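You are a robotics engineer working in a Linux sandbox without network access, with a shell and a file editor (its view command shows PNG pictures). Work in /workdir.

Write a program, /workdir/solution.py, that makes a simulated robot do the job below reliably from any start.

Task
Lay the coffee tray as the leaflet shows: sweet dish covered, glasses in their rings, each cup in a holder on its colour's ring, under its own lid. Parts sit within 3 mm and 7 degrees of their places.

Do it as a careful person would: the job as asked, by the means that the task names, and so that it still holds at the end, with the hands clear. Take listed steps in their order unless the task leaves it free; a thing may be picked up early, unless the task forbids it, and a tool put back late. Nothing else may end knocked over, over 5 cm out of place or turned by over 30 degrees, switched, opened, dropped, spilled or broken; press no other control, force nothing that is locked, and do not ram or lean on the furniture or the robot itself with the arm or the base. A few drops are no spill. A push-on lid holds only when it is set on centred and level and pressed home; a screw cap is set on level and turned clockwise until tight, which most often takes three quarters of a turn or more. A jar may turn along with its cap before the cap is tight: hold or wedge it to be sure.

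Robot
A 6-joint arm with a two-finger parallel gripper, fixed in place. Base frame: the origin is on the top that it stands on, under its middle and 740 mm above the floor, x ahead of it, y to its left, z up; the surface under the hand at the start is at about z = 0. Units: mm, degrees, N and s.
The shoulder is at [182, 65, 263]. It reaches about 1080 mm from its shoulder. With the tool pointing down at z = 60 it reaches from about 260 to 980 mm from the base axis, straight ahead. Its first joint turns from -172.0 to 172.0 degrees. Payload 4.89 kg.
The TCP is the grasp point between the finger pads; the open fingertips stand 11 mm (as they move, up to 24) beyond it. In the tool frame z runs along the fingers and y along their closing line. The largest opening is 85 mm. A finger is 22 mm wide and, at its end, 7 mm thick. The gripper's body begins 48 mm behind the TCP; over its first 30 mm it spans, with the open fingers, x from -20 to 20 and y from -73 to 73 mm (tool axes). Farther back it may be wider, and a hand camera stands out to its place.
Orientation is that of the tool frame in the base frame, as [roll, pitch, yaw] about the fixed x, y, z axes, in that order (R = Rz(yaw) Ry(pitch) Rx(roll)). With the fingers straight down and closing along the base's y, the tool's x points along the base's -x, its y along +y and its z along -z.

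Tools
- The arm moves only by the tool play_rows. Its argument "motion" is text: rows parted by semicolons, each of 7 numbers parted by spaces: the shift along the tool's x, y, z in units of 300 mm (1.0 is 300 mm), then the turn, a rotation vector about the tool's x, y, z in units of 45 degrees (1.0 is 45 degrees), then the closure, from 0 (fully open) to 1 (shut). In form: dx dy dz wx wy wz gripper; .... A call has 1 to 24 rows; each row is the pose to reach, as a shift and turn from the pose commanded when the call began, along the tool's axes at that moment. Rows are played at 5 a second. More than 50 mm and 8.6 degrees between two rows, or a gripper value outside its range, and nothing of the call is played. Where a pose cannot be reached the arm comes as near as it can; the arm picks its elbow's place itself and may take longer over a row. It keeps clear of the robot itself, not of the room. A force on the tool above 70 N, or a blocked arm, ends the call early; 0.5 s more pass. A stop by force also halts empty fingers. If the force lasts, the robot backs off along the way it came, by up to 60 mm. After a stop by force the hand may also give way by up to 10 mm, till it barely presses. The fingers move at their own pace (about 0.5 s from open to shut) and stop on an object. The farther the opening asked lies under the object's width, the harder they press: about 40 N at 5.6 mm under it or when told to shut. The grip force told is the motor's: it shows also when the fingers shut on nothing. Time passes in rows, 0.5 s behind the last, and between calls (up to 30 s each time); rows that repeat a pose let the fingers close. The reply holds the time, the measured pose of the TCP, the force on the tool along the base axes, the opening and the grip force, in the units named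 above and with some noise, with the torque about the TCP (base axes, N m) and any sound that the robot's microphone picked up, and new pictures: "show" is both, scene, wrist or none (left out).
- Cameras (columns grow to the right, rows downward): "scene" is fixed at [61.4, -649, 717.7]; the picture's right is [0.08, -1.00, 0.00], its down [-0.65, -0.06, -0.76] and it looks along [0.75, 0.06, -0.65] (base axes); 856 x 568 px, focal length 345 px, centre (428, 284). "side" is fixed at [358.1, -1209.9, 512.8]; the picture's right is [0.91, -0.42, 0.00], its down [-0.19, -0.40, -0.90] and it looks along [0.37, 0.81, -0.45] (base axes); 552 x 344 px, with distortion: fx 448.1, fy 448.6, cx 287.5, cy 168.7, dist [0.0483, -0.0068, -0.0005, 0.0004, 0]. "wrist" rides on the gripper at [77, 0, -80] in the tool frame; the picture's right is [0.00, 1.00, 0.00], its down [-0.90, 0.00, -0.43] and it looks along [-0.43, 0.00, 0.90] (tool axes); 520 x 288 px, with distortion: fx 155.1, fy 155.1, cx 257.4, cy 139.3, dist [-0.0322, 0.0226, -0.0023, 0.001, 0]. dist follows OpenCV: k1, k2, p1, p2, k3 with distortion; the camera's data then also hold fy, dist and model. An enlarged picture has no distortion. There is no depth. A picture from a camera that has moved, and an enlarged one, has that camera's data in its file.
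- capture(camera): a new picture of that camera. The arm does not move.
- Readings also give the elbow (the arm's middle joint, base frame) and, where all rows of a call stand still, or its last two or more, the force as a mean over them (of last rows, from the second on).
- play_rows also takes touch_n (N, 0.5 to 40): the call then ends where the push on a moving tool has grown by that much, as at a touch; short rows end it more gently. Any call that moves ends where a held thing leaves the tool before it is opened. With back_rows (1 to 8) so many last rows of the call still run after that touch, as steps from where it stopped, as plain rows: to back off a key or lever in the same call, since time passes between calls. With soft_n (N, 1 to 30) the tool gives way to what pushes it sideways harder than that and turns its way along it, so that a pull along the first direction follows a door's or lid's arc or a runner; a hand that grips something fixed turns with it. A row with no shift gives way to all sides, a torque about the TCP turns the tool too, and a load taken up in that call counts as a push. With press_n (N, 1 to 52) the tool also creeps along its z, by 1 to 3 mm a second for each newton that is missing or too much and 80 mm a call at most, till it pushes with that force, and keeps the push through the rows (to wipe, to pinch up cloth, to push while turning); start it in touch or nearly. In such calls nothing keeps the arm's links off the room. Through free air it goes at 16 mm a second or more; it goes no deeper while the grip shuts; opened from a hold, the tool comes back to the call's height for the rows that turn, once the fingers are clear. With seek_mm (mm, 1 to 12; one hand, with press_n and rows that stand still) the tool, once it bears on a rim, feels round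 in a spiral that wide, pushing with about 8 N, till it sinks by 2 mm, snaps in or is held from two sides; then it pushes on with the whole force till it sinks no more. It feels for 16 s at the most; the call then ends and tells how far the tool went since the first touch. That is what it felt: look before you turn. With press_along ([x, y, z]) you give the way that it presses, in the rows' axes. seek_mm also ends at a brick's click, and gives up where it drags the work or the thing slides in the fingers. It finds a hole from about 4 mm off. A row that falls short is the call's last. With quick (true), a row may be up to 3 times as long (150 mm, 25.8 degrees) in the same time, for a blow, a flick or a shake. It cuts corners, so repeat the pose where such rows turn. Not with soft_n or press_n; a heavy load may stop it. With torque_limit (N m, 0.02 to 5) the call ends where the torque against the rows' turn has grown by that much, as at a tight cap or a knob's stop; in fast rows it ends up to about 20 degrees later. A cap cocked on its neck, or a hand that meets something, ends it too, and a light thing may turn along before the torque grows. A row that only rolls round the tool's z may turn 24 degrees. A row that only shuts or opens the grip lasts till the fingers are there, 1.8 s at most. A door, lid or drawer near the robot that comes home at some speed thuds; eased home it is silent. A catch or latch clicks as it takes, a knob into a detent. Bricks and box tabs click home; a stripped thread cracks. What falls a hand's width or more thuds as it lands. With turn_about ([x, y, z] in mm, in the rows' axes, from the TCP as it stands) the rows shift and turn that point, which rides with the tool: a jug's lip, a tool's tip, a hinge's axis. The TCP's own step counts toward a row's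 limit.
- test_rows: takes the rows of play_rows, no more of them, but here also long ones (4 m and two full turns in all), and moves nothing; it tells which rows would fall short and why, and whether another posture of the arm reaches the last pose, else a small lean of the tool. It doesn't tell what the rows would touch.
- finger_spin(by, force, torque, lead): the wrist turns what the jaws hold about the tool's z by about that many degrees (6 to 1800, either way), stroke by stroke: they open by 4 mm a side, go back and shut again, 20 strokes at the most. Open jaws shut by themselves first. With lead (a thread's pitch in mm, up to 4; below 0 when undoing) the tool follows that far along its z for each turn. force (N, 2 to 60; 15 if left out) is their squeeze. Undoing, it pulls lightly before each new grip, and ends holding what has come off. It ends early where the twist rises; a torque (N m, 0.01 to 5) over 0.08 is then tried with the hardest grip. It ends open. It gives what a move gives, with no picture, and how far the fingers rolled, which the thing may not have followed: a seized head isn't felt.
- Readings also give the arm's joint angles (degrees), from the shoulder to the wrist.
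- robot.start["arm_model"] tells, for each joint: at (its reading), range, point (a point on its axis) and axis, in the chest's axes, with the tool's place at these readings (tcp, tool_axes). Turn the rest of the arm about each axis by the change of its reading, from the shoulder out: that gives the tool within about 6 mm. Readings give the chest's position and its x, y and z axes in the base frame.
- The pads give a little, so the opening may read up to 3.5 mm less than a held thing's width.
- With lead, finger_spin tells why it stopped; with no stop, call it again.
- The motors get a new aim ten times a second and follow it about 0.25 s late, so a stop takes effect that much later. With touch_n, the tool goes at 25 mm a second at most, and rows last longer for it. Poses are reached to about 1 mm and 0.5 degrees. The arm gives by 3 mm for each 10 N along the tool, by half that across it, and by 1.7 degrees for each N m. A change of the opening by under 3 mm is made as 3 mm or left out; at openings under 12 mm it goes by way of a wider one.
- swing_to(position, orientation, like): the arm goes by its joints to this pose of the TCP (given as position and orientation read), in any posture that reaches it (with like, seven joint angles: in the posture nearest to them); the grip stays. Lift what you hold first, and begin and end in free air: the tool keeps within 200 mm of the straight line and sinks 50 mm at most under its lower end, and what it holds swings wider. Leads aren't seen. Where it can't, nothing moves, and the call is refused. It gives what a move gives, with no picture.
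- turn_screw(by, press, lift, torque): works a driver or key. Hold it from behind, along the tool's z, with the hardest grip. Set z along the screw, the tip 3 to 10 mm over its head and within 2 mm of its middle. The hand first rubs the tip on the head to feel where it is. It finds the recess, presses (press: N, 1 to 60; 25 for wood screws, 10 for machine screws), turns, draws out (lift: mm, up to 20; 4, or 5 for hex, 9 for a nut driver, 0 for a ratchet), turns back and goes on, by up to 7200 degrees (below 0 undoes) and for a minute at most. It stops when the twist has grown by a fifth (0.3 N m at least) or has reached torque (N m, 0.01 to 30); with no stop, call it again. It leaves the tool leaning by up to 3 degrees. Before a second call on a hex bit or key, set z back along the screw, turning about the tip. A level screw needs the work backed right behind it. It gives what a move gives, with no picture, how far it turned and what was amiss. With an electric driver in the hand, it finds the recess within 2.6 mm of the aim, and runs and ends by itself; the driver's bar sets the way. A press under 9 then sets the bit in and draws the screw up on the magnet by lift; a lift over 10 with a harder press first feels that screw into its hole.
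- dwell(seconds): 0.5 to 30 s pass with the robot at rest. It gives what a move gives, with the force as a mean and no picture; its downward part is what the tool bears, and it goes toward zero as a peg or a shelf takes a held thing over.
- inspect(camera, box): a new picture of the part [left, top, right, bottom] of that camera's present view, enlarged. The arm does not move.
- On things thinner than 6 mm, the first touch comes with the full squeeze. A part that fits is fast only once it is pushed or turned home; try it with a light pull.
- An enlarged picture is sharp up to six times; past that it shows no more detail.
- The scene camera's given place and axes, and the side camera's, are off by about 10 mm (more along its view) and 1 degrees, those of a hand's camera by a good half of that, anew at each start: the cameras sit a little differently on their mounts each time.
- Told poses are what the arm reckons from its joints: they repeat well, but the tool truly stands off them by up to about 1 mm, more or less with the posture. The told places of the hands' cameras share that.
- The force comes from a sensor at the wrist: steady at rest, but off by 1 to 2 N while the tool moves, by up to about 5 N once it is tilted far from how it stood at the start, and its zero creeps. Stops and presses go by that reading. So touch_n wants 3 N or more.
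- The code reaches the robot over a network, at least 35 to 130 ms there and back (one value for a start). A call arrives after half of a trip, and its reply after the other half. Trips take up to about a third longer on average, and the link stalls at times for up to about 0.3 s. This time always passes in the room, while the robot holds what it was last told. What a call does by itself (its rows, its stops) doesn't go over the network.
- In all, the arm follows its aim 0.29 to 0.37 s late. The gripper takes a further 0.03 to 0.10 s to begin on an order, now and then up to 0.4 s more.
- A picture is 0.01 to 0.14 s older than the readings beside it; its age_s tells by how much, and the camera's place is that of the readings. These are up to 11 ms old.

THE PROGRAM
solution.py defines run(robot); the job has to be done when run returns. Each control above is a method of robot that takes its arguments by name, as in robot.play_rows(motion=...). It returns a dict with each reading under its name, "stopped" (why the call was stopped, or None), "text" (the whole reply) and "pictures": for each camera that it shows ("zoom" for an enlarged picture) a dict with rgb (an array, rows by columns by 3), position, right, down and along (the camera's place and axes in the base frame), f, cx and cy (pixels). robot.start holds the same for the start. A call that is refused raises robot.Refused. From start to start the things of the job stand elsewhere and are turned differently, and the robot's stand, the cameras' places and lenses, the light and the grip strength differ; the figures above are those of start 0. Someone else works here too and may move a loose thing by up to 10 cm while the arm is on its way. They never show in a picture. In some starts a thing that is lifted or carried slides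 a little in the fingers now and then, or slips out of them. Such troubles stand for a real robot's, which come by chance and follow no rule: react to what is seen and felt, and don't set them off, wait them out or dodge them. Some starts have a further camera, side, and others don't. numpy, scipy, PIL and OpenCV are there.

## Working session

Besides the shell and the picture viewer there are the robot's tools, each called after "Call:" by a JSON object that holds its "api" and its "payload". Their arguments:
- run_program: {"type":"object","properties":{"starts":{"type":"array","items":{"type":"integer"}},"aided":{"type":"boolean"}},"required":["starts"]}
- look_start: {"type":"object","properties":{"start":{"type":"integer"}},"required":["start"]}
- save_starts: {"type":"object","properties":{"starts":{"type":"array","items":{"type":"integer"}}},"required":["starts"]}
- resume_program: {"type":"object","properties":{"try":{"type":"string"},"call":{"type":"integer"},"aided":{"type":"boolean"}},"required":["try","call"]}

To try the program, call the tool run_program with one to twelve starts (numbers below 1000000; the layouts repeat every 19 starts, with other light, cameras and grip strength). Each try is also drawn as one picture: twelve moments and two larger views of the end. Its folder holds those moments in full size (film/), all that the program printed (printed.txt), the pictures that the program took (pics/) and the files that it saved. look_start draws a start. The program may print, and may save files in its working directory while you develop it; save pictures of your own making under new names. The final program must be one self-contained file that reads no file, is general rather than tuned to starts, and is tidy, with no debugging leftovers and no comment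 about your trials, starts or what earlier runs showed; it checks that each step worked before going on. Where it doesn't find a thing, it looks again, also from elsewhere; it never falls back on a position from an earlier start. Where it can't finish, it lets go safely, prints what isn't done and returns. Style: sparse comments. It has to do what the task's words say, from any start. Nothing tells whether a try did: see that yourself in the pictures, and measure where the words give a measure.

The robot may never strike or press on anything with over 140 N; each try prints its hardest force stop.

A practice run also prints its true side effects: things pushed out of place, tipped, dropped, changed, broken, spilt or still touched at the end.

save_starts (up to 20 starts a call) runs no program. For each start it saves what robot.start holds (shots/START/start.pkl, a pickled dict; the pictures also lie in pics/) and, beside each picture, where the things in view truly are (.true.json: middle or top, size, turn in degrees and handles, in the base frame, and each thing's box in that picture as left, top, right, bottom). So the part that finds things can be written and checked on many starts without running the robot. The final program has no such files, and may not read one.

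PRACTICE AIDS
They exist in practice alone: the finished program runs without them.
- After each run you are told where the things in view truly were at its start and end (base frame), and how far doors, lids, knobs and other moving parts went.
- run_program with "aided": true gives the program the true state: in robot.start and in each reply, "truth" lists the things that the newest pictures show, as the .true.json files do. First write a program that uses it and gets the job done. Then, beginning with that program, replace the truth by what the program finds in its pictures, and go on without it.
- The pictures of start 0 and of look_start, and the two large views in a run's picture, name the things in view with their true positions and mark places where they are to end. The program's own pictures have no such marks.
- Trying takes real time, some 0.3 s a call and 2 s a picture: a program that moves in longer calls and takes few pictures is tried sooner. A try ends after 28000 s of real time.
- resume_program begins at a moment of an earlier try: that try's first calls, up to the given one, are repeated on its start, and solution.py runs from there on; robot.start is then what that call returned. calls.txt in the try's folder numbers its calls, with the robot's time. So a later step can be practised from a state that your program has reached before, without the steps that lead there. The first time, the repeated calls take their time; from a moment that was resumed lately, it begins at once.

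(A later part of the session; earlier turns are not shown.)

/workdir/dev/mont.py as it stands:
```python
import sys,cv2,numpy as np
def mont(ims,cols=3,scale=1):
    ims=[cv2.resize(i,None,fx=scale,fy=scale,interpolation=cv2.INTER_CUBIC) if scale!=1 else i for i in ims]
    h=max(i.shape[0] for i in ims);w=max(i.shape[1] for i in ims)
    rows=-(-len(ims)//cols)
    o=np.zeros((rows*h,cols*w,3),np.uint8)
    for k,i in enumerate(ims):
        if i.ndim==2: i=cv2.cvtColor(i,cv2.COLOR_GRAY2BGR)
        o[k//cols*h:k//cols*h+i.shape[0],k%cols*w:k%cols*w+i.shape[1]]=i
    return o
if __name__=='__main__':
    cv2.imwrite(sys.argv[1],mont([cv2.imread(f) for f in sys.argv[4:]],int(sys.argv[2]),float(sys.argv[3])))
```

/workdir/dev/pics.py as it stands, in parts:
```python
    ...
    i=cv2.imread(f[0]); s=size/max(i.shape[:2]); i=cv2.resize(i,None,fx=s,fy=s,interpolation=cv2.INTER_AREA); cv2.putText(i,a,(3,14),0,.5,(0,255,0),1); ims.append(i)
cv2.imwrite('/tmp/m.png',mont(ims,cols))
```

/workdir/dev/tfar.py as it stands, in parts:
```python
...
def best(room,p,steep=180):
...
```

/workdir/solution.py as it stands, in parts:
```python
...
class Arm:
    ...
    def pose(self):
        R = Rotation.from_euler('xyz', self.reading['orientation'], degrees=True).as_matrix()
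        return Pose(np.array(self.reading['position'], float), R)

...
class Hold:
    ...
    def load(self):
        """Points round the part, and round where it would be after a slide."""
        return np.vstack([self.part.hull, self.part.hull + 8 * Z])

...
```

Call:
{"api": "run_program", "payload": {"starts": [381,384,386,389,391,392,394,395,396,398]}}

```text
start 381: the program ran to its end; ended at 824 s after 555 calls; force stops 0; side effects: none; picture: runs/042_start381/film.png
truly, at the start (base frame, mm): coffee tray middle [548.0, -279.0, 19.0], turned 45.0 degrees; cup holder middle [226.0, -340.0, 23.0], turned 101.0 degrees; blue porcelain cup middle [672.0, 39.0, 36.0], turned 159.0 degrees; blue cup lid middle [512.0, -570.0, 34.0], turned -102.0 degrees; small water glass middle [334.0, -485.0, 45.0], turned -49.0 degrees; cup holder middle [843.0, -144.0, 35.0], turned 61.0 degrees; red porcelain cup middle [389.0, -429.0, 36.0], turned 45.0 degrees; red cup lid middle [818.0, -252.0, 34.0], turned 140.0 degrees; small water glass middle [186.0, -367.0, 18.0], turned 32.0 degrees; cup holder middle [283.0, -528.0, 35.0], turned -40.0 degrees; green porcelain cup middle [813.0, 44.0, 36.0], turned -41.0 degrees; green cup lid middle [402.0, -663.0, 34.0], turned 179.0 degrees; small water glass middle [642.0, -75.0, 45.0], turned -96.0 degrees; cup holder middle [697.0, -120.0, 35.0], turned 45.0 degrees; yellow porcelain cup middle [392.0, -553.0, 36.0], turned 45.0 degrees; yellow cup lid middle [730.0, -21.0, 34.0], turned -18.0 degrees
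truly, at the end (base frame, mm): coffee tray middle [548.0, -279.0, 19.0], turned 45.0 degrees; cup holder middle [673.0, -246.0, 39.0], turned -50.0 degrees; blue porcelain cup middle [514.0, -404.0, 53.0], turned 114.0 degrees; blue cup lid middle [513.0, -404.0, 93.0], turned -94.0 degrees; small water glass middle [525.0, -203.0, 49.0], turned -20.0 degrees; cup holder middle [620.0, -298.0, 39.0], turned 68.0 degrees; red porcelain cup middle [567.0, -352.0, 53.0], turned 67.0 degrees; red cup lid middle [567.0, -351.0, 93.0], turned 118.0 degrees; small water glass middle [577.0, -150.0, 49.0], turned 49.0 degrees; cup holder middle [513.0, -404.0, 39.0], turned -4.0 degrees; green porcelain cup middle [619.0, -298.0, 53.0], turned -71.0 degrees; green cup lid middle [619.0, -298.0, 93.0], turned -151.0 degrees; small water glass middle [472.0, -256.0, 49.0], turned -126.0 degrees; cup holder middle [567.0, -351.0, 39.0], turned 15.0 degrees; yellow porcelain cup middle [673.0, -245.0, 53.0], turned 83.0 degrees; yellow cup lid middle [673.0, -245.0, 93.0], turned -41.0 degrees
the tray is laid

start 384: the program ran to its end; ended at 813 s after 547 calls; force stops 0; side effects: none; picture: runs/042_start384/film.png
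truly, at the start (base frame, mm): coffee tray middle [654.0, -244.0, 19.0], turned 45.0 degrees; cup holder middle [608.0, -529.0, 35.0], turned -180.0 degrees; blue porcelain cup middle [735.0, 110.0, 23.0], turned -131.0 degrees; blue cup lid middle [434.0, -454.0, 34.0], turned 45.0 degrees; small water glass middle [315.0, -315.0, 18.0], turned -144.0 degrees; cup holder middle [904.0, -112.0, 35.0], turned 15.0 degrees; red porcelain cup middle [704.0, -440.0, 36.0], turned -11.0 degrees; red cup lid middle [899.0, -240.0, 34.0], turned 130.0 degrees; small water glass middle [538.0, -569.0, 45.0], turned -62.0 degrees; cup holder middle [294.0, -441.0, 35.0], turned 24.0 degrees; green porcelain cup middle [987.0, -153.0, 36.0], turned 39.0 degrees; green cup lid middle [437.0, -578.0, 34.0], turned 45.0 degrees; small water glass middle [740.0, -21.0, 45.0], turned 45.0 degrees; cup holder middle [803.0, -85.0, 35.0], turned 45.0 degrees; yellow porcelain cup middle [498.0, -518.0, 36.0], turned 45.0 degrees; yellow cup lid middle [864.0, -24.0, 34.0], turned 45.0 degrees
truly, at the end (base frame, mm): coffee tray middle [654.0, -244.0, 19.0], turned 45.0 degrees; cup holder middle [672.0, -316.0, 39.0], turned -171.0 degrees; blue porcelain cup middle [620.0, -369.0, 53.0], turned -28.0 degrees; blue cup lid middle [621.0, -369.0, 93.0], turned 68.0 degrees; small water glass middle [684.0, -116.0, 49.0], turned -114.0 degrees; cup holder middle [779.0, -209.0, 39.0], turned 8.0 degrees; red porcelain cup middle [672.0, -315.0, 53.0], turned -4.0 degrees; red cup lid middle [672.0, -315.0, 93.0], turned 115.0 degrees; small water glass middle [526.0, -274.0, 49.0], turned -46.0 degrees; cup holder middle [620.0, -369.0, 39.0], turned 77.0 degrees; green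 porcelain cup middle [726.0, -263.0, 53.0], turned 31.0 degrees; green cup lid middle [726.0, -262.0, 93.0], turned 82.0 degrees; small water glass middle [578.0, -221.0, 49.0], turned 21.0 degrees; cup holder middle [725.0, -262.0, 39.0], turned 52.0 degrees; yellow porcelain cup middle [778.0, -209.0, 53.0], turned 83.0 degrees; yellow cup lid middle [779.0, -210.0, 93.0], turned 30.0 degrees
the blue cup has moved
the tray is laid

start 386: the program ran to its end; ended at 745 s after 512 calls; force stops 0; side effects: none; picture: runs/042_start386/film.png
truly, at the start (base frame, mm): coffee tray middle [689.0, -279.0, 19.0], turned 45.0 degrees; cup holder middle [467.0, -365.0, 35.0], turned 45.0 degrees; blue porcelain cup middle [943.0, -260.0, 36.0], turned -71.0 degrees; blue cup lid middle [486.0, -513.0, 34.0], turned 172.0 degrees; small water glass middle [431.0, -441.0, 45.0], turned -152.0 degrees; cup holder middle [897.0, -187.0, 35.0], turned 104.0 degrees; red porcelain cup middle [530.0, -429.0, 36.0], turned 45.0 degrees; red cup lid middle [857.0, -24.0, 34.0], turned -99.0 degrees; small water glass middle [367.0, -542.0, 45.0], turned -4.0 degrees; cup holder middle [588.0, -472.0, 35.0], turned -28.0 degrees; green porcelain cup middle [981.0, 15.0, 36.0], turned 63.0 degrees; green cup lid middle [457.0, -634.0, 34.0], turned 137.0 degrees; small water glass middle [775.0, -57.0, 45.0], turned 45.0 degrees; cup holder middle [839.0, -120.0, 35.0], turned 45.0 degrees; yellow porcelain cup middle [576.0, -607.0, 36.0], turned 27.0 degrees; yellow cup lid middle [1041.0, -181.0, 34.0], turned 179.0 degrees
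truly, at the end (base frame, mm): coffee tray middle [689.0, -279.0, 19.0], turned 45.0 degrees; cup holder middle [655.0, -405.0, 39.0], turned 67.0 degrees; blue porcelain cup middle [654.0, -404.0, 53.0], turned -84.0 degrees; blue cup lid middle [654.0, -404.0, 93.0], turned -173.0 degrees; small water glass middle [666.0, -203.0, 49.0], turned -166.0 degrees; cup holder middle [760.0, -298.0, 39.0], turned 156.0 degrees; red porcelain cup middle [707.0, -350.0, 53.0], turned 60.0 degrees; red cup lid middle [709.0, -351.0, 93.0], turned -129.0 degrees; small water glass middle [561.0, -308.0, 49.0], turned 26.0 degrees; cup holder middle [707.0, -351.0, 39.0], turned -13.0 degrees; green porcelain cup middle [760.0, -297.0, 53.0], turned 44.0 degrees; green cup lid middle [760.0, -297.0, 93.0], turned 171.0 degrees; small water glass middle [613.0, -255.0, 49.0], turned 24.0 degrees; cup holder middle [813.0, -245.0, 39.0], turned 38.0 degrees; yellow porcelain cup middle [813.0, -246.0, 53.0], turned 57.0 degrees; yellow cup lid middle [813.0, -245.0, 93.0], turned 171.0 degrees
the dish is not where it was
stopped in row 3: the held thing left the tool; the commanded pose is now the measured one
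the cover slipped out
the tray is laid

start 389: the program ran to its end; ended at 694 s after 509 calls; force stops 0; side effects: none; picture: runs/042_start389/film.png
truly, at the start (base frame, mm): coffee tray middle [635.0, -310.0, 19.0], turned 90.0 degrees; cup holder middle [538.0, -528.0, 35.0], turned 90.0 degrees; blue porcelain cup middle [504.0, -18.0, 36.0], turned 142.0 degrees; blue cup lid middle [627.0, -722.0, 34.0], turned -173.0 degrees; small water glass middle [620.0, -630.0, 45.0], turned 154.0 degrees; cup holder middle [676.0, -14.0, 35.0], turned -108.0 degrees; red porcelain cup middle [607.0, -510.0, 36.0], turned -175.0 degrees; red cup lid middle [808.0, -297.0, 34.0], turned 128.0 degrees; small water glass middle [538.0, -700.0, 45.0], turned 90.0 degrees; cup holder middle [709.0, -609.0, 35.0], turned 57.0 degrees; green porcelain cup middle [548.0, 58.0, 36.0], turned 93.0 degrees; green cup lid middle [718.0, -700.0, 34.0], turned 90.0 degrees; small water glass middle [538.0, -92.0, 45.0], turned 90.0 degrees; cup holder middle [628.0, -92.0, 35.0], turned 90.0 degrees; yellow porcelain cup middle [816.0, -562.0, 36.0], turned -92.0 degrees; yellow cup lid middle [802.0, -11.0, 34.0], turned 85.0 degrees
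truly, at the end (base frame, mm): coffee tray middle [635.0, -310.0, 19.0], turned 90.0 degrees; cup holder middle [699.0, -347.0, 39.0], turned 150.0 degrees; blue porcelain cup middle [699.0, -422.0, 53.0], turned 121.0 degrees; blue cup lid middle [699.0, -423.0, 93.0], turned -157.0 degrees; small water glass middle [565.0, -272.0, 49.0], turned 103.0 degrees; cup holder middle [699.0, -198.0, 39.0], turned -122.0 degrees; red porcelain cup middle [699.0, -347.0, 53.0], turned -159.0 degrees; red cup lid middle [699.0, -348.0, 93.0], turned 121.0 degrees; small water glass middle [565.0, -423.0, 49.0], turned 104.0 degrees; cup holder middle [699.0, -423.0, 39.0], turned 65.0 degrees; green porcelain cup middle [700.0, -273.0, 53.0], turned 70.0 degrees; green cup lid middle [700.0, -273.0, 93.0], turned 113.0 degrees; small water glass middle [564.0, -347.0, 49.0], turned 38.0 degrees; cup holder middle [699.0, -272.0, 39.0], turned 29.0 degrees; yellow porcelain cup middle [699.0, -197.0, 53.0], turned -78.0 degrees; yellow cup lid middle [700.0, -197.0, 93.0], turned 70.0 degrees
the tray is laid

start 391: the program ran to its end; ended at 784 s after 553 calls; force stops 0; side effects: none; picture: runs/042_start391/film.png
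truly, at the start (base frame, mm): coffee tray middle [654.0, -315.0, 19.0], turned 45.0 degrees; cup holder middle [310.0, -540.0, 35.0], turned -118.0 degrees; blue porcelain cup middle [724.0, 25.0, 23.0], turned -169.0 degrees; blue cup lid middle [665.0, -556.0, 34.0], turned 59.0 degrees; small water glass middle [397.0, -468.0, 45.0], turned 179.0 degrees; cup holder middle [913.0, -293.0, 35.0], turned 142.0 degrees; red porcelain cup middle [735.0, -480.0, 36.0], turned -60.0 degrees; red cup lid middle [837.0, -382.0, 34.0], turned 175.0 degrees; small water glass middle [513.0, -677.0, 45.0], turned 62.0 degrees; cup holder middle [363.0, -602.0, 35.0], turned -56.0 degrees; green porcelain cup middle [991.0, -223.0, 36.0], turned -73.0 degrees; green cup lid middle [316.0, -430.0, 28.0], turned -127.0 degrees; small water glass middle [747.0, -108.0, 45.0], turned 133.0 degrees; cup holder middle [803.0, -156.0, 35.0], turned 45.0 degrees; yellow porcelain cup middle [456.0, -544.0, 36.0], turned 40.0 degrees; yellow cup lid middle [864.0, -95.0, 34.0], turned 45.0 degrees
truly, at the end (base frame, mm): coffee tray middle [654.0, -315.0, 19.0], turned 45.0 degrees; cup holder middle [779.0, -280.0, 39.0], turned -74.0 degrees; blue porcelain cup middle [621.0, -439.0, 53.0], turned -179.0 degrees; blue cup lid middle [620.0, -439.0, 93.0], turned 59.0 degrees; small water glass middle [631.0, -238.0, 49.0], turned 157.0 degrees; cup holder middle [673.0, -386.0, 39.0], turned 127.0 degrees; red porcelain cup middle [673.0, -386.0, 53.0], turned -52.0 degrees; red cup lid middle [674.0, -386.0, 93.0], turned 167.0 degrees; small water glass middle [525.0, -345.0, 49.0], turned 78.0 degrees; cup holder middle [620.0, -439.0, 39.0], turned -26.0 degrees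; green porcelain cup middle [725.0, -334.0, 53.0], turned -50.0 degrees; green cup lid middle [726.0, -334.0, 93.0], turned -80.0 degrees; small water glass middle [578.0, -292.0, 49.0], turned 108.0 degrees; cup holder middle [726.0, -334.0, 39.0], turned -33.0 degrees; yellow porcelain cup middle [778.0, -279.0, 53.0], turned 78.0 degrees; yellow cup lid middle [779.0, -280.0, 93.0], turned 30.0 degrees
the tray is laid

start 392: the program ran to its end; ended at 670 s after 471 calls; force stops 0; side effects: none; picture: runs/042_start392/film.png
truly, at the start (base frame, mm): coffee tray middle [619.0, -279.0, 19.0], turned 45.0 degrees; cup holder middle [329.0, -387.0, 35.0], turned 21.0 degrees; blue porcelain cup middle [883.0, -132.0, 36.0], turned -63.0 degrees; blue cup lid middle [399.0, -489.0, 34.0], turned 45.0 degrees; small water glass middle [496.0, -498.0, 45.0], turned 176.0 degrees; cup holder middle [979.0, -169.0, 35.0], turned -144.0 degrees; red porcelain cup middle [595.0, -532.0, 36.0], turned -166.0 degrees; red cup lid middle [861.0, -269.0, 34.0], turned -42.0 degrees; small water glass middle [438.0, -669.0, 45.0], turned 154.0 degrees; cup holder middle [338.0, -550.0, 35.0], turned 45.0 degrees; green porcelain cup middle [765.0, 7.0, 36.0], turned 53.0 degrees; green cup lid middle [429.0, -573.0, 34.0], turned -163.0 degrees; small water glass middle [704.0, -57.0, 45.0], turned 45.0 degrees; cup holder middle [768.0, -120.0, 35.0], turned 45.0 degrees; yellow porcelain cup middle [523.0, -629.0, 36.0], turned -74.0 degrees; yellow cup lid middle [872.0, -29.0, 34.0], turned -44.0 degrees
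truly, at the end (base frame, mm): coffee tray middle [619.0, -279.0, 19.0], turned 45.0 degrees; cup holder middle [584.0, -404.0, 39.0], turned 52.0 degrees; blue porcelain cup middle [584.0, -403.0, 53.0], turned -94.0 degrees; blue cup lid middle [584.0, -404.0, 93.0], turned 67.0 degrees; small water glass middle [543.0, -256.0, 49.0], turned -169.0 degrees; cup holder middle [691.0, -299.0, 39.0], turned -145.0 degrees; red porcelain cup middle [638.0, -351.0, 53.0], turned -150.0 degrees; red cup lid middle [638.0, -351.0, 93.0], turned -57.0 degrees; small water glass middle [490.0, -309.0, 49.0], turned 178.0 degrees; cup holder middle [745.0, -245.0, 39.0], turned 90.0 degrees; green porcelain cup middle [691.0, -299.0, 53.0], turned 32.0 degrees; green cup lid middle [691.0, -299.0, 93.0], turned -133.0 degrees; small water glass middle [597.0, -203.0, 49.0], turned 97.0 degrees; cup holder middle [638.0, -350.0, 39.0], turned 38.0 degrees; yellow porcelain cup middle [745.0, -245.0, 53.0], turned -45.0 degrees; yellow cup lid middle [745.0, -245.0, 93.0], turned -66.0 degrees
the tray is laid

start 394: the program ran to its end; ended at 748 s after 511 calls; force stops 0; side effects: none; picture: runs/042_start394/film.png
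truly, at the start (base frame, mm): coffee tray middle [654.0, -244.0, 19.0], turned 45.0 degrees; cup holder middle [422.0, -330.0, 35.0], turned -140.0 degrees; blue porcelain cup middle [800.0, 40.0, 36.0], turned 45.0 degrees; blue cup lid middle [453.0, -606.0, 34.0], turned -45.0 degrees; small water glass middle [388.0, -409.0, 45.0], turned -42.0 degrees; cup holder middle [928.0, -88.0, 35.0], turned 45.0 degrees; red porcelain cup middle [472.0, -431.0, 36.0], turned -108.0 degrees; red cup lid middle [955.0, -167.0, 34.0], turned -141.0 degrees; small water glass middle [244.0, -375.0, 18.0], turned -141.0 degrees; cup holder middle [342.0, -505.0, 35.0], turned -174.0 degrees; green porcelain cup middle [925.0, 37.0, 36.0], turned 45.0 degrees; green cup lid middle [641.0, -489.0, 34.0], turned -112.0 degrees; small water glass middle [740.0, -21.0, 45.0], turned 45.0 degrees; cup holder middle [827.0, -112.0, 35.0], turned 176.0 degrees; yellow porcelain cup middle [539.0, -554.0, 36.0], turned -136.0 degrees; yellow cup lid middle [864.0, -24.0, 34.0], turned 45.0 degrees
truly, at the end (base frame, mm): coffee tray middle [654.0, -244.0, 19.0], turned 45.0 degrees; cup holder middle [673.0, -316.0, 39.0], turned -133.0 degrees; blue porcelain cup middle [619.0, -370.0, 53.0], turned 7.0 degrees; blue cup lid middle [619.0, -370.0, 93.0], turned -23.0 degrees; small water glass middle [630.0, -168.0, 49.0], turned 62.0 degrees; cup holder middle [779.0, -209.0, 39.0], turned 31.0 degrees; red porcelain cup middle [672.0, -316.0, 53.0], turned -86.0 degrees; red cup lid middle [672.0, -315.0, 93.0], turned -163.0 degrees; small water glass middle [684.0, -115.0, 49.0], turned -153.0 degrees; cup holder middle [620.0, -370.0, 39.0], turned -128.0 degrees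; green porcelain cup middle [726.0, -262.0, 53.0], turned 22.0 degrees; green cup lid middle [726.0, -262.0, 93.0], turned -97.0 degrees; small water glass middle [577.0, -221.0, 49.0], turned 22.0 degrees; cup holder middle [725.0, -263.0, 39.0], turned -160.0 degrees; yellow porcelain cup middle [778.0, -209.0, 53.0], turned -106.0 degrees; yellow cup lid middle [778.0, -209.0, 93.0], turned 30.0 degrees
the tray is laid

start 395: the program ran to its end; ended at 820 s after 568 calls; force stops 0; side effects: none; picture: runs/042_start395/film.png
truly, at the start (base frame, mm): coffee tray middle [725.0, -244.0, 19.0], turned 45.0 degrees; cup holder middle [538.0, -368.0, 35.0], turned 129.0 degrees; blue porcelain cup middle [931.0, -124.0, 36.0], turned -134.0 degrees; blue cup lid middle [607.0, -444.0, 34.0], turned -74.0 degrees; small water glass middle [516.0, -594.0, 45.0], turned -5.0 degrees; cup holder middle [1040.0, -117.0, 35.0], turned -155.0 degrees; red porcelain cup middle [363.0, -352.0, 23.0], turned 74.0 degrees; red cup lid middle [929.0, -269.0, 34.0], turned -86.0 degrees; small water glass middle [492.0, -436.0, 45.0], turned 17.0 degrees; cup holder middle [416.0, -511.0, 35.0], turned -124.0 degrees; green porcelain cup middle [981.0, 35.0, 36.0], turned 129.0 degrees; green cup lid middle [571.0, -644.0, 34.0], turned -150.0 degrees; small water glass middle [810.0, -21.0, 45.0], turned 45.0 degrees; cup holder middle [874.0, -85.0, 35.0], turned 45.0 degrees; yellow porcelain cup middle [646.0, -580.0, 36.0], turned 100.0 degrees; yellow cup lid middle [819.0, 73.0, 28.0], turned 9.0 degrees
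truly, at the end (base frame, mm): coffee tray middle [725.0, -244.0, 19.0], turned 45.0 degrees; cup holder middle [744.0, -316.0, 39.0], turned 160.0 degrees; blue porcelain cup middle [690.0, -369.0, 53.0], turned -156.0 degrees; blue cup lid middle [691.0, -369.0, 93.0], turned -66.0 degrees; small water glass middle [755.0, -115.0, 49.0], turned 39.0 degrees; cup holder middle [849.0, -209.0, 39.0], turned 130.0 degrees; red porcelain cup middle [744.0, -315.0, 53.0], turned 142.0 degrees; red cup lid middle [744.0, -316.0, 93.0], turned -93.0 degrees; small water glass middle [702.0, -169.0, 49.0], turned 107.0 degrees; cup holder middle [690.0, -369.0, 39.0], turned -94.0 degrees; green porcelain cup middle [796.0, -263.0, 53.0], turned 106.0 degrees; green cup lid middle [795.0, -263.0, 93.0], turned -120.0 degrees; small water glass middle [649.0, -221.0, 49.0], turned 23.0 degrees; cup holder middle [797.0, -263.0, 39.0], turned -37.0 degrees; yellow porcelain cup middle [849.0, -210.0, 53.0], turned 129.0 degrees; yellow cup lid middle [849.0, -210.0, 93.0], turned -66.0 degrees
no dish is to be seen
the tray is laid

start 396: the program ran to its end; ended at 830 s after 592 calls; force stops 0; side effects: none; picture: runs/042_start396/film.png
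truly, at the start (base frame, mm): coffee tray middle [689.0, -350.0, 19.0], turned 45.0 degrees; cup holder middle [467.0, -436.0, 35.0], turned 45.0 degrees; blue porcelain cup middle [964.0, -311.0, 36.0], turned 120.0 degrees; blue cup lid middle [571.0, -665.0, 34.0], turned 167.0 degrees; small water glass middle [341.0, -429.0, 18.0], turned 42.0 degrees; cup holder middle [998.0, -225.0, 35.0], turned 134.0 degrees; red porcelain cup middle [759.0, -520.0, 36.0], turned 2.0 degrees; red cup lid middle [903.0, -370.0, 34.0], turned 3.0 degrees; small water glass middle [346.0, -581.0, 45.0], turned -53.0 degrees; cup holder middle [429.0, -642.0, 35.0], turned 56.0 degrees; green porcelain cup middle [960.0, -69.0, 36.0], turned 45.0 degrees; green cup lid middle [475.0, -721.0, 34.0], turned -74.0 degrees; small water glass middle [792.0, -144.0, 45.0], turned 114.0 degrees; cup holder middle [839.0, -191.0, 35.0], turned 45.0 degrees; yellow porcelain cup middle [268.0, -510.0, 23.0], turned -156.0 degrees; yellow cup lid middle [899.0, -130.0, 34.0], turned 45.0 degrees
truly, at the end (base frame, mm): coffee tray middle [689.0, -350.0, 19.0], turned 45.0 degrees; cup holder middle [709.0, -421.0, 39.0], turned 38.0 degrees; blue porcelain cup middle [654.0, -475.0, 53.0], turned 120.0 degrees; blue cup lid middle [654.0, -475.0, 93.0], turned -178.0 degrees; small water glass middle [561.0, -381.0, 49.0], turned 168.0 degrees; cup holder middle [814.0, -315.0, 39.0], turned 131.0 degrees; red porcelain cup middle [708.0, -421.0, 53.0], turned 3.0 degrees; red cup lid middle [708.0, -423.0, 93.0], turned -4.0 degrees; small water glass middle [666.0, -274.0, 49.0], turned -61.0 degrees; cup holder middle [655.0, -475.0, 39.0], turned 77.0 degrees; green porcelain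 cup middle [761.0, -368.0, 53.0], turned 18.0 degrees; green cup lid middle [762.0, -368.0, 93.0], turned -44.0 degrees; small water glass middle [613.0, -327.0, 49.0], turned 96.0 degrees; cup holder middle [762.0, -368.0, 39.0], turned 59.0 degrees; yellow porcelain cup middle [814.0, -315.0, 53.0], turned -127.0 degrees; yellow cup lid middle [814.0, -316.0, 93.0], turned 30.0 degrees
the holder is not where it was
the tray is laid

start 398: the program ran to its end; ended at 681 s after 512 calls; force stops 0; side effects: none; picture: runs/042_start398/film.png
truly, at the start (base frame, mm): coffee tray middle [619.0, -209.0, 19.0], turned 45.0 degrees; cup holder middle [396.0, -294.0, 35.0], turned 45.0 degrees; blue porcelain cup middle [892.0, -163.0, 36.0], turned 136.0 degrees; blue cup lid middle [380.0, -413.0, 34.0], turned -159.0 degrees; small water glass middle [479.0, -371.0, 45.0], turned -129.0 degrees; cup holder middle [815.0, -267.0, 35.0], turned -49.0 degrees; red porcelain cup middle [689.0, -352.0, 36.0], turned 131.0 degrees; red cup lid middle [866.0, -66.0, 34.0], turned -154.0 degrees; small water glass middle [315.0, -343.0, 45.0], turned 113.0 degrees; cup holder middle [338.0, -479.0, 35.0], turned 45.0 degrees; green porcelain cup middle [855.0, 128.0, 36.0], turned 150.0 degrees; green cup lid middle [397.0, -578.0, 34.0], turned -34.0 degrees; small water glass middle [704.0, 14.0, 45.0], turned 45.0 degrees; cup holder middle [768.0, -49.0, 35.0], turned 45.0 degrees; yellow porcelain cup middle [553.0, -509.0, 36.0], turned 99.0 degrees; yellow cup lid middle [1018.0, -53.0, 34.0], turned -158.0 degrees
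truly, at the end (base frame, mm): coffee tray middle [619.0, -209.0, 19.0], turned 45.0 degrees; cup holder middle [585.0, -333.0, 39.0], turned 78.0 degrees; blue porcelain cup middle [584.0, -333.0, 53.0], turned 113.0 degrees; blue cup lid middle [585.0, -334.0, 93.0], turned -137.0 degrees; small water glass middle [543.0, -185.0, 49.0], turned -106.0 degrees; cup holder middle [637.0, -280.0, 39.0], turned -56.0 degrees; red porcelain cup middle [637.0, -281.0, 53.0], turned 135.0 degrees; red cup lid middle [638.0, -281.0, 93.0], turned -176.0 degrees; small water glass middle [489.0, -238.0, 49.0], turned 145.0 degrees; cup holder middle [744.0, -173.0, 39.0], turned 90.0 degrees; green porcelain cup middle [690.0, -226.0, 53.0], turned 120.0 degrees; green cup lid middle [691.0, -227.0, 93.0], turned 3.0 degrees; small water glass middle [596.0, -133.0, 49.0], turned -37.0 degrees; cup holder middle [691.0, -227.0, 39.0], turned 127.0 degrees; yellow porcelain cup middle [743.0, -174.0, 53.0], turned 128.0 degrees; yellow cup lid middle [743.0, -175.0, 93.0], turned -173.0 degrees
the yellow cup is not where it was
the tray is laid
```

```bash
cd /workdir && python - <<'E'
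import cv2,glob,json,numpy as np,sys
sys.path[:0]=['dev']
from mont import mont
T={381:(548,-279),384:(654,-244),386:(689,-279),389:(635,-310),391:(654,-315),392:(619,-279),394:(654,-244),395:(725,-244),396:(689,-350),398:(619,-209)}
ims=[]
for s,(x,y) in T.items():
    F=sorted(glob.glob(f'runs/042_start{s}/pics/*zoom.png'),key=lambda f:int(f.split('/')[-1].split('_')[0]))[-24:]
    a=np.radians(90 if s==389 else 45); u,v=np.meshgrid(np.arange(-170,170,.85),np.arange(150,-150,-.85))
    P=np.dstack([x+u*np.cos(a)-v*np.sin(a),y+u*np.sin(a)+v*np.cos(a),0*u+60]); best=None
    stands={}
    for f in F:
        d=json.load(open(f[:-3]+'json')); stands.setdefault(tuple(np.round(np.array(d['position'])/5)),[]).append((f,d))
    for tiles in stands.values():
        out=np.zeros(P.shape,np.uint8)
        for f,d in tiles:
            q=(P-d['position'])@np.array([d['right'],d['down'],d['along']]).T; px=(q[...,:2]/q[...,2:]*d['f']+[d['cx'],d['cy']]).astype(np.float32)
            w=cv2.remap(cv2.imread(f),px,None,cv2.INTER_LINEAR); m=(w.min(2)>0)&(out.max(2)==0); out[m]=w[m]
        sc=(out.max(2)>45).mean()
        if best is None or sc>best[0]: best=sc,out
    im=best[1]; cv2.putText(im,str(s),(4,18),0,.6,(0,255,0),2); ims.append(im)
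cv2.imwrite('/tmp/m.png',mont(ims,4))
E
md5sum solution.py runs/042_start381/solution.py
```

```text
5dc490841a713c8d4a3cd6bedf684fef  solution.py
5dc490841a713c8d4a3cd6bedf684fef  runs/042_start381/solution.py
```

View /tmp/m.png

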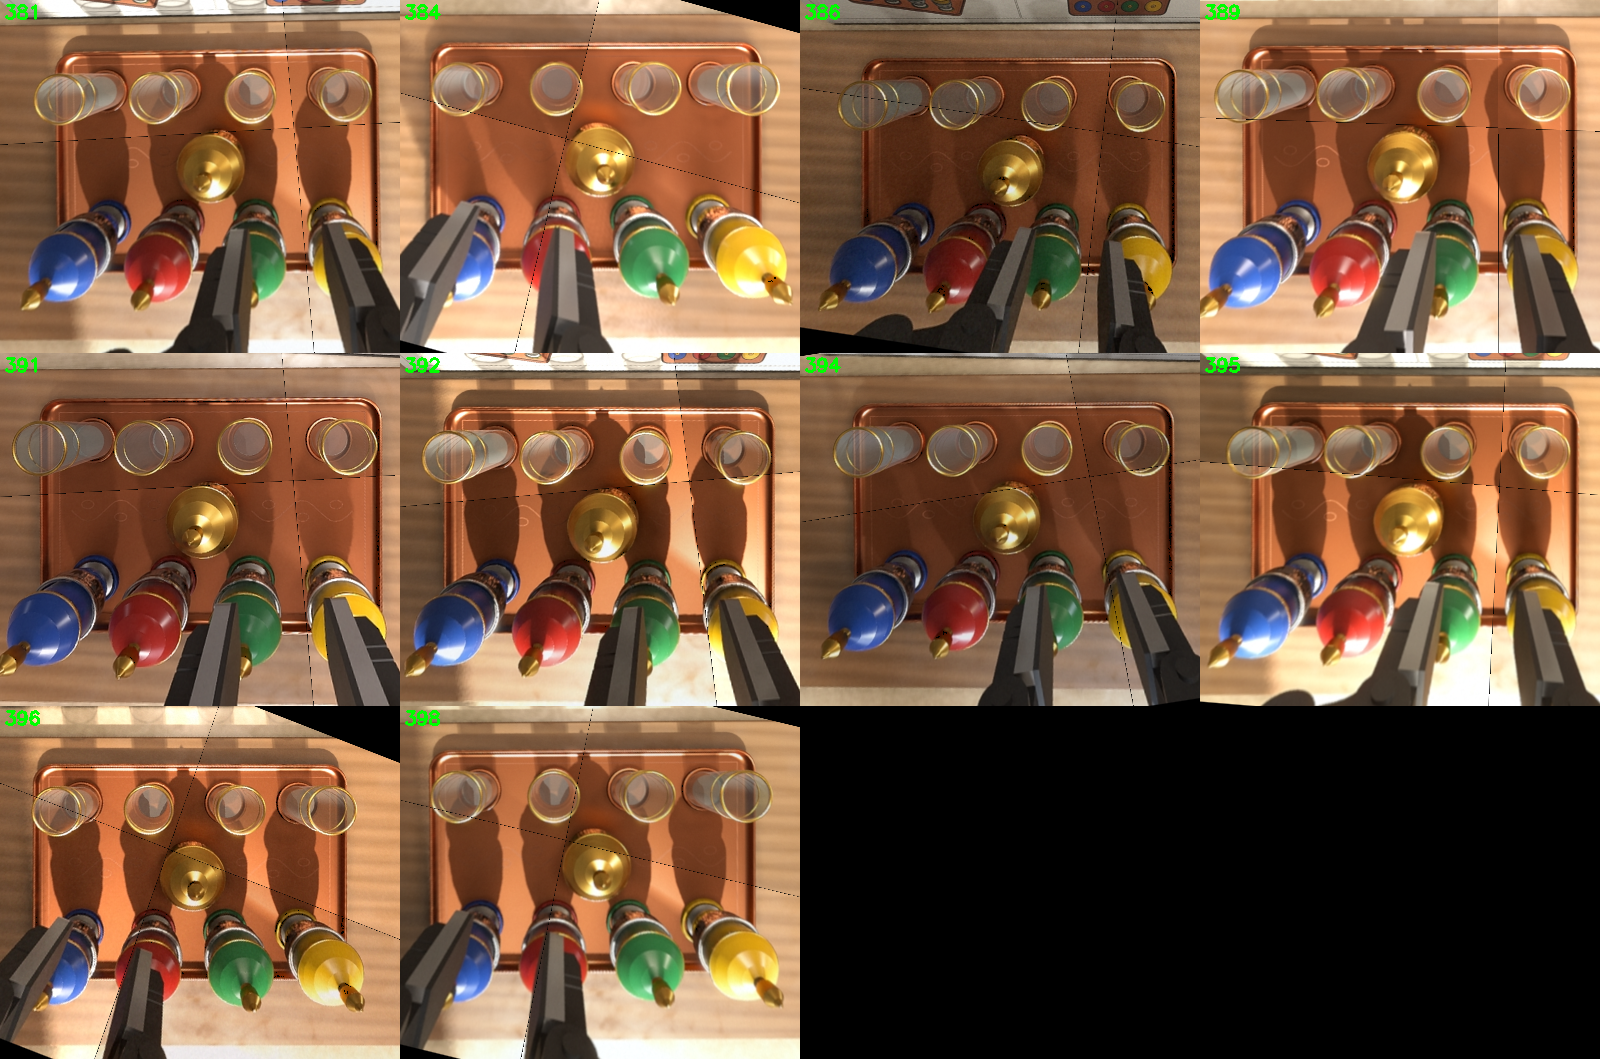

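```bash
cd /workdir && grep -n -i '"""\|#' solution.py | grep -i 'trial\|earlier\|layout\|debug\|todo\|start [0-9]\|practice'; grep -n '^import\|^from\|^def run' solution.py; grep -c 'open(' solution.py; python -c "import ast; ast.parse(open('solution.py').read())" && md5sum solution.py
```

```text
2:from collections import Counter
3:from contextlib import suppress
4:from dataclasses import dataclass, field, replace
5:from functools import cached_property, lru_cache
6:from itertools import cycle, permutations, product
8:import cv2
9:import numpy as np
10:from scipy import ndimage
11:from scipy.optimize import least_squares
12:from scipy.spatial.distance import cdist
13:from scipy.spatial.transform import Rotation
1847:def run(robot):
0
5dc490841a713c8d4a3cd6bedf684fef  solution.py
```

```bash
cd /workdir && md5sum solution.py dev/final_v2.py && python3 -c "import ast;ast.parse(open('solution.py').read());print('parses')"
```

```text
5dc490841a713c8d4a3cd6bedf684fef  solution.py
5dc490841a713c8d4a3cd6bedf684fef  dev/final_v2.py
parses
```

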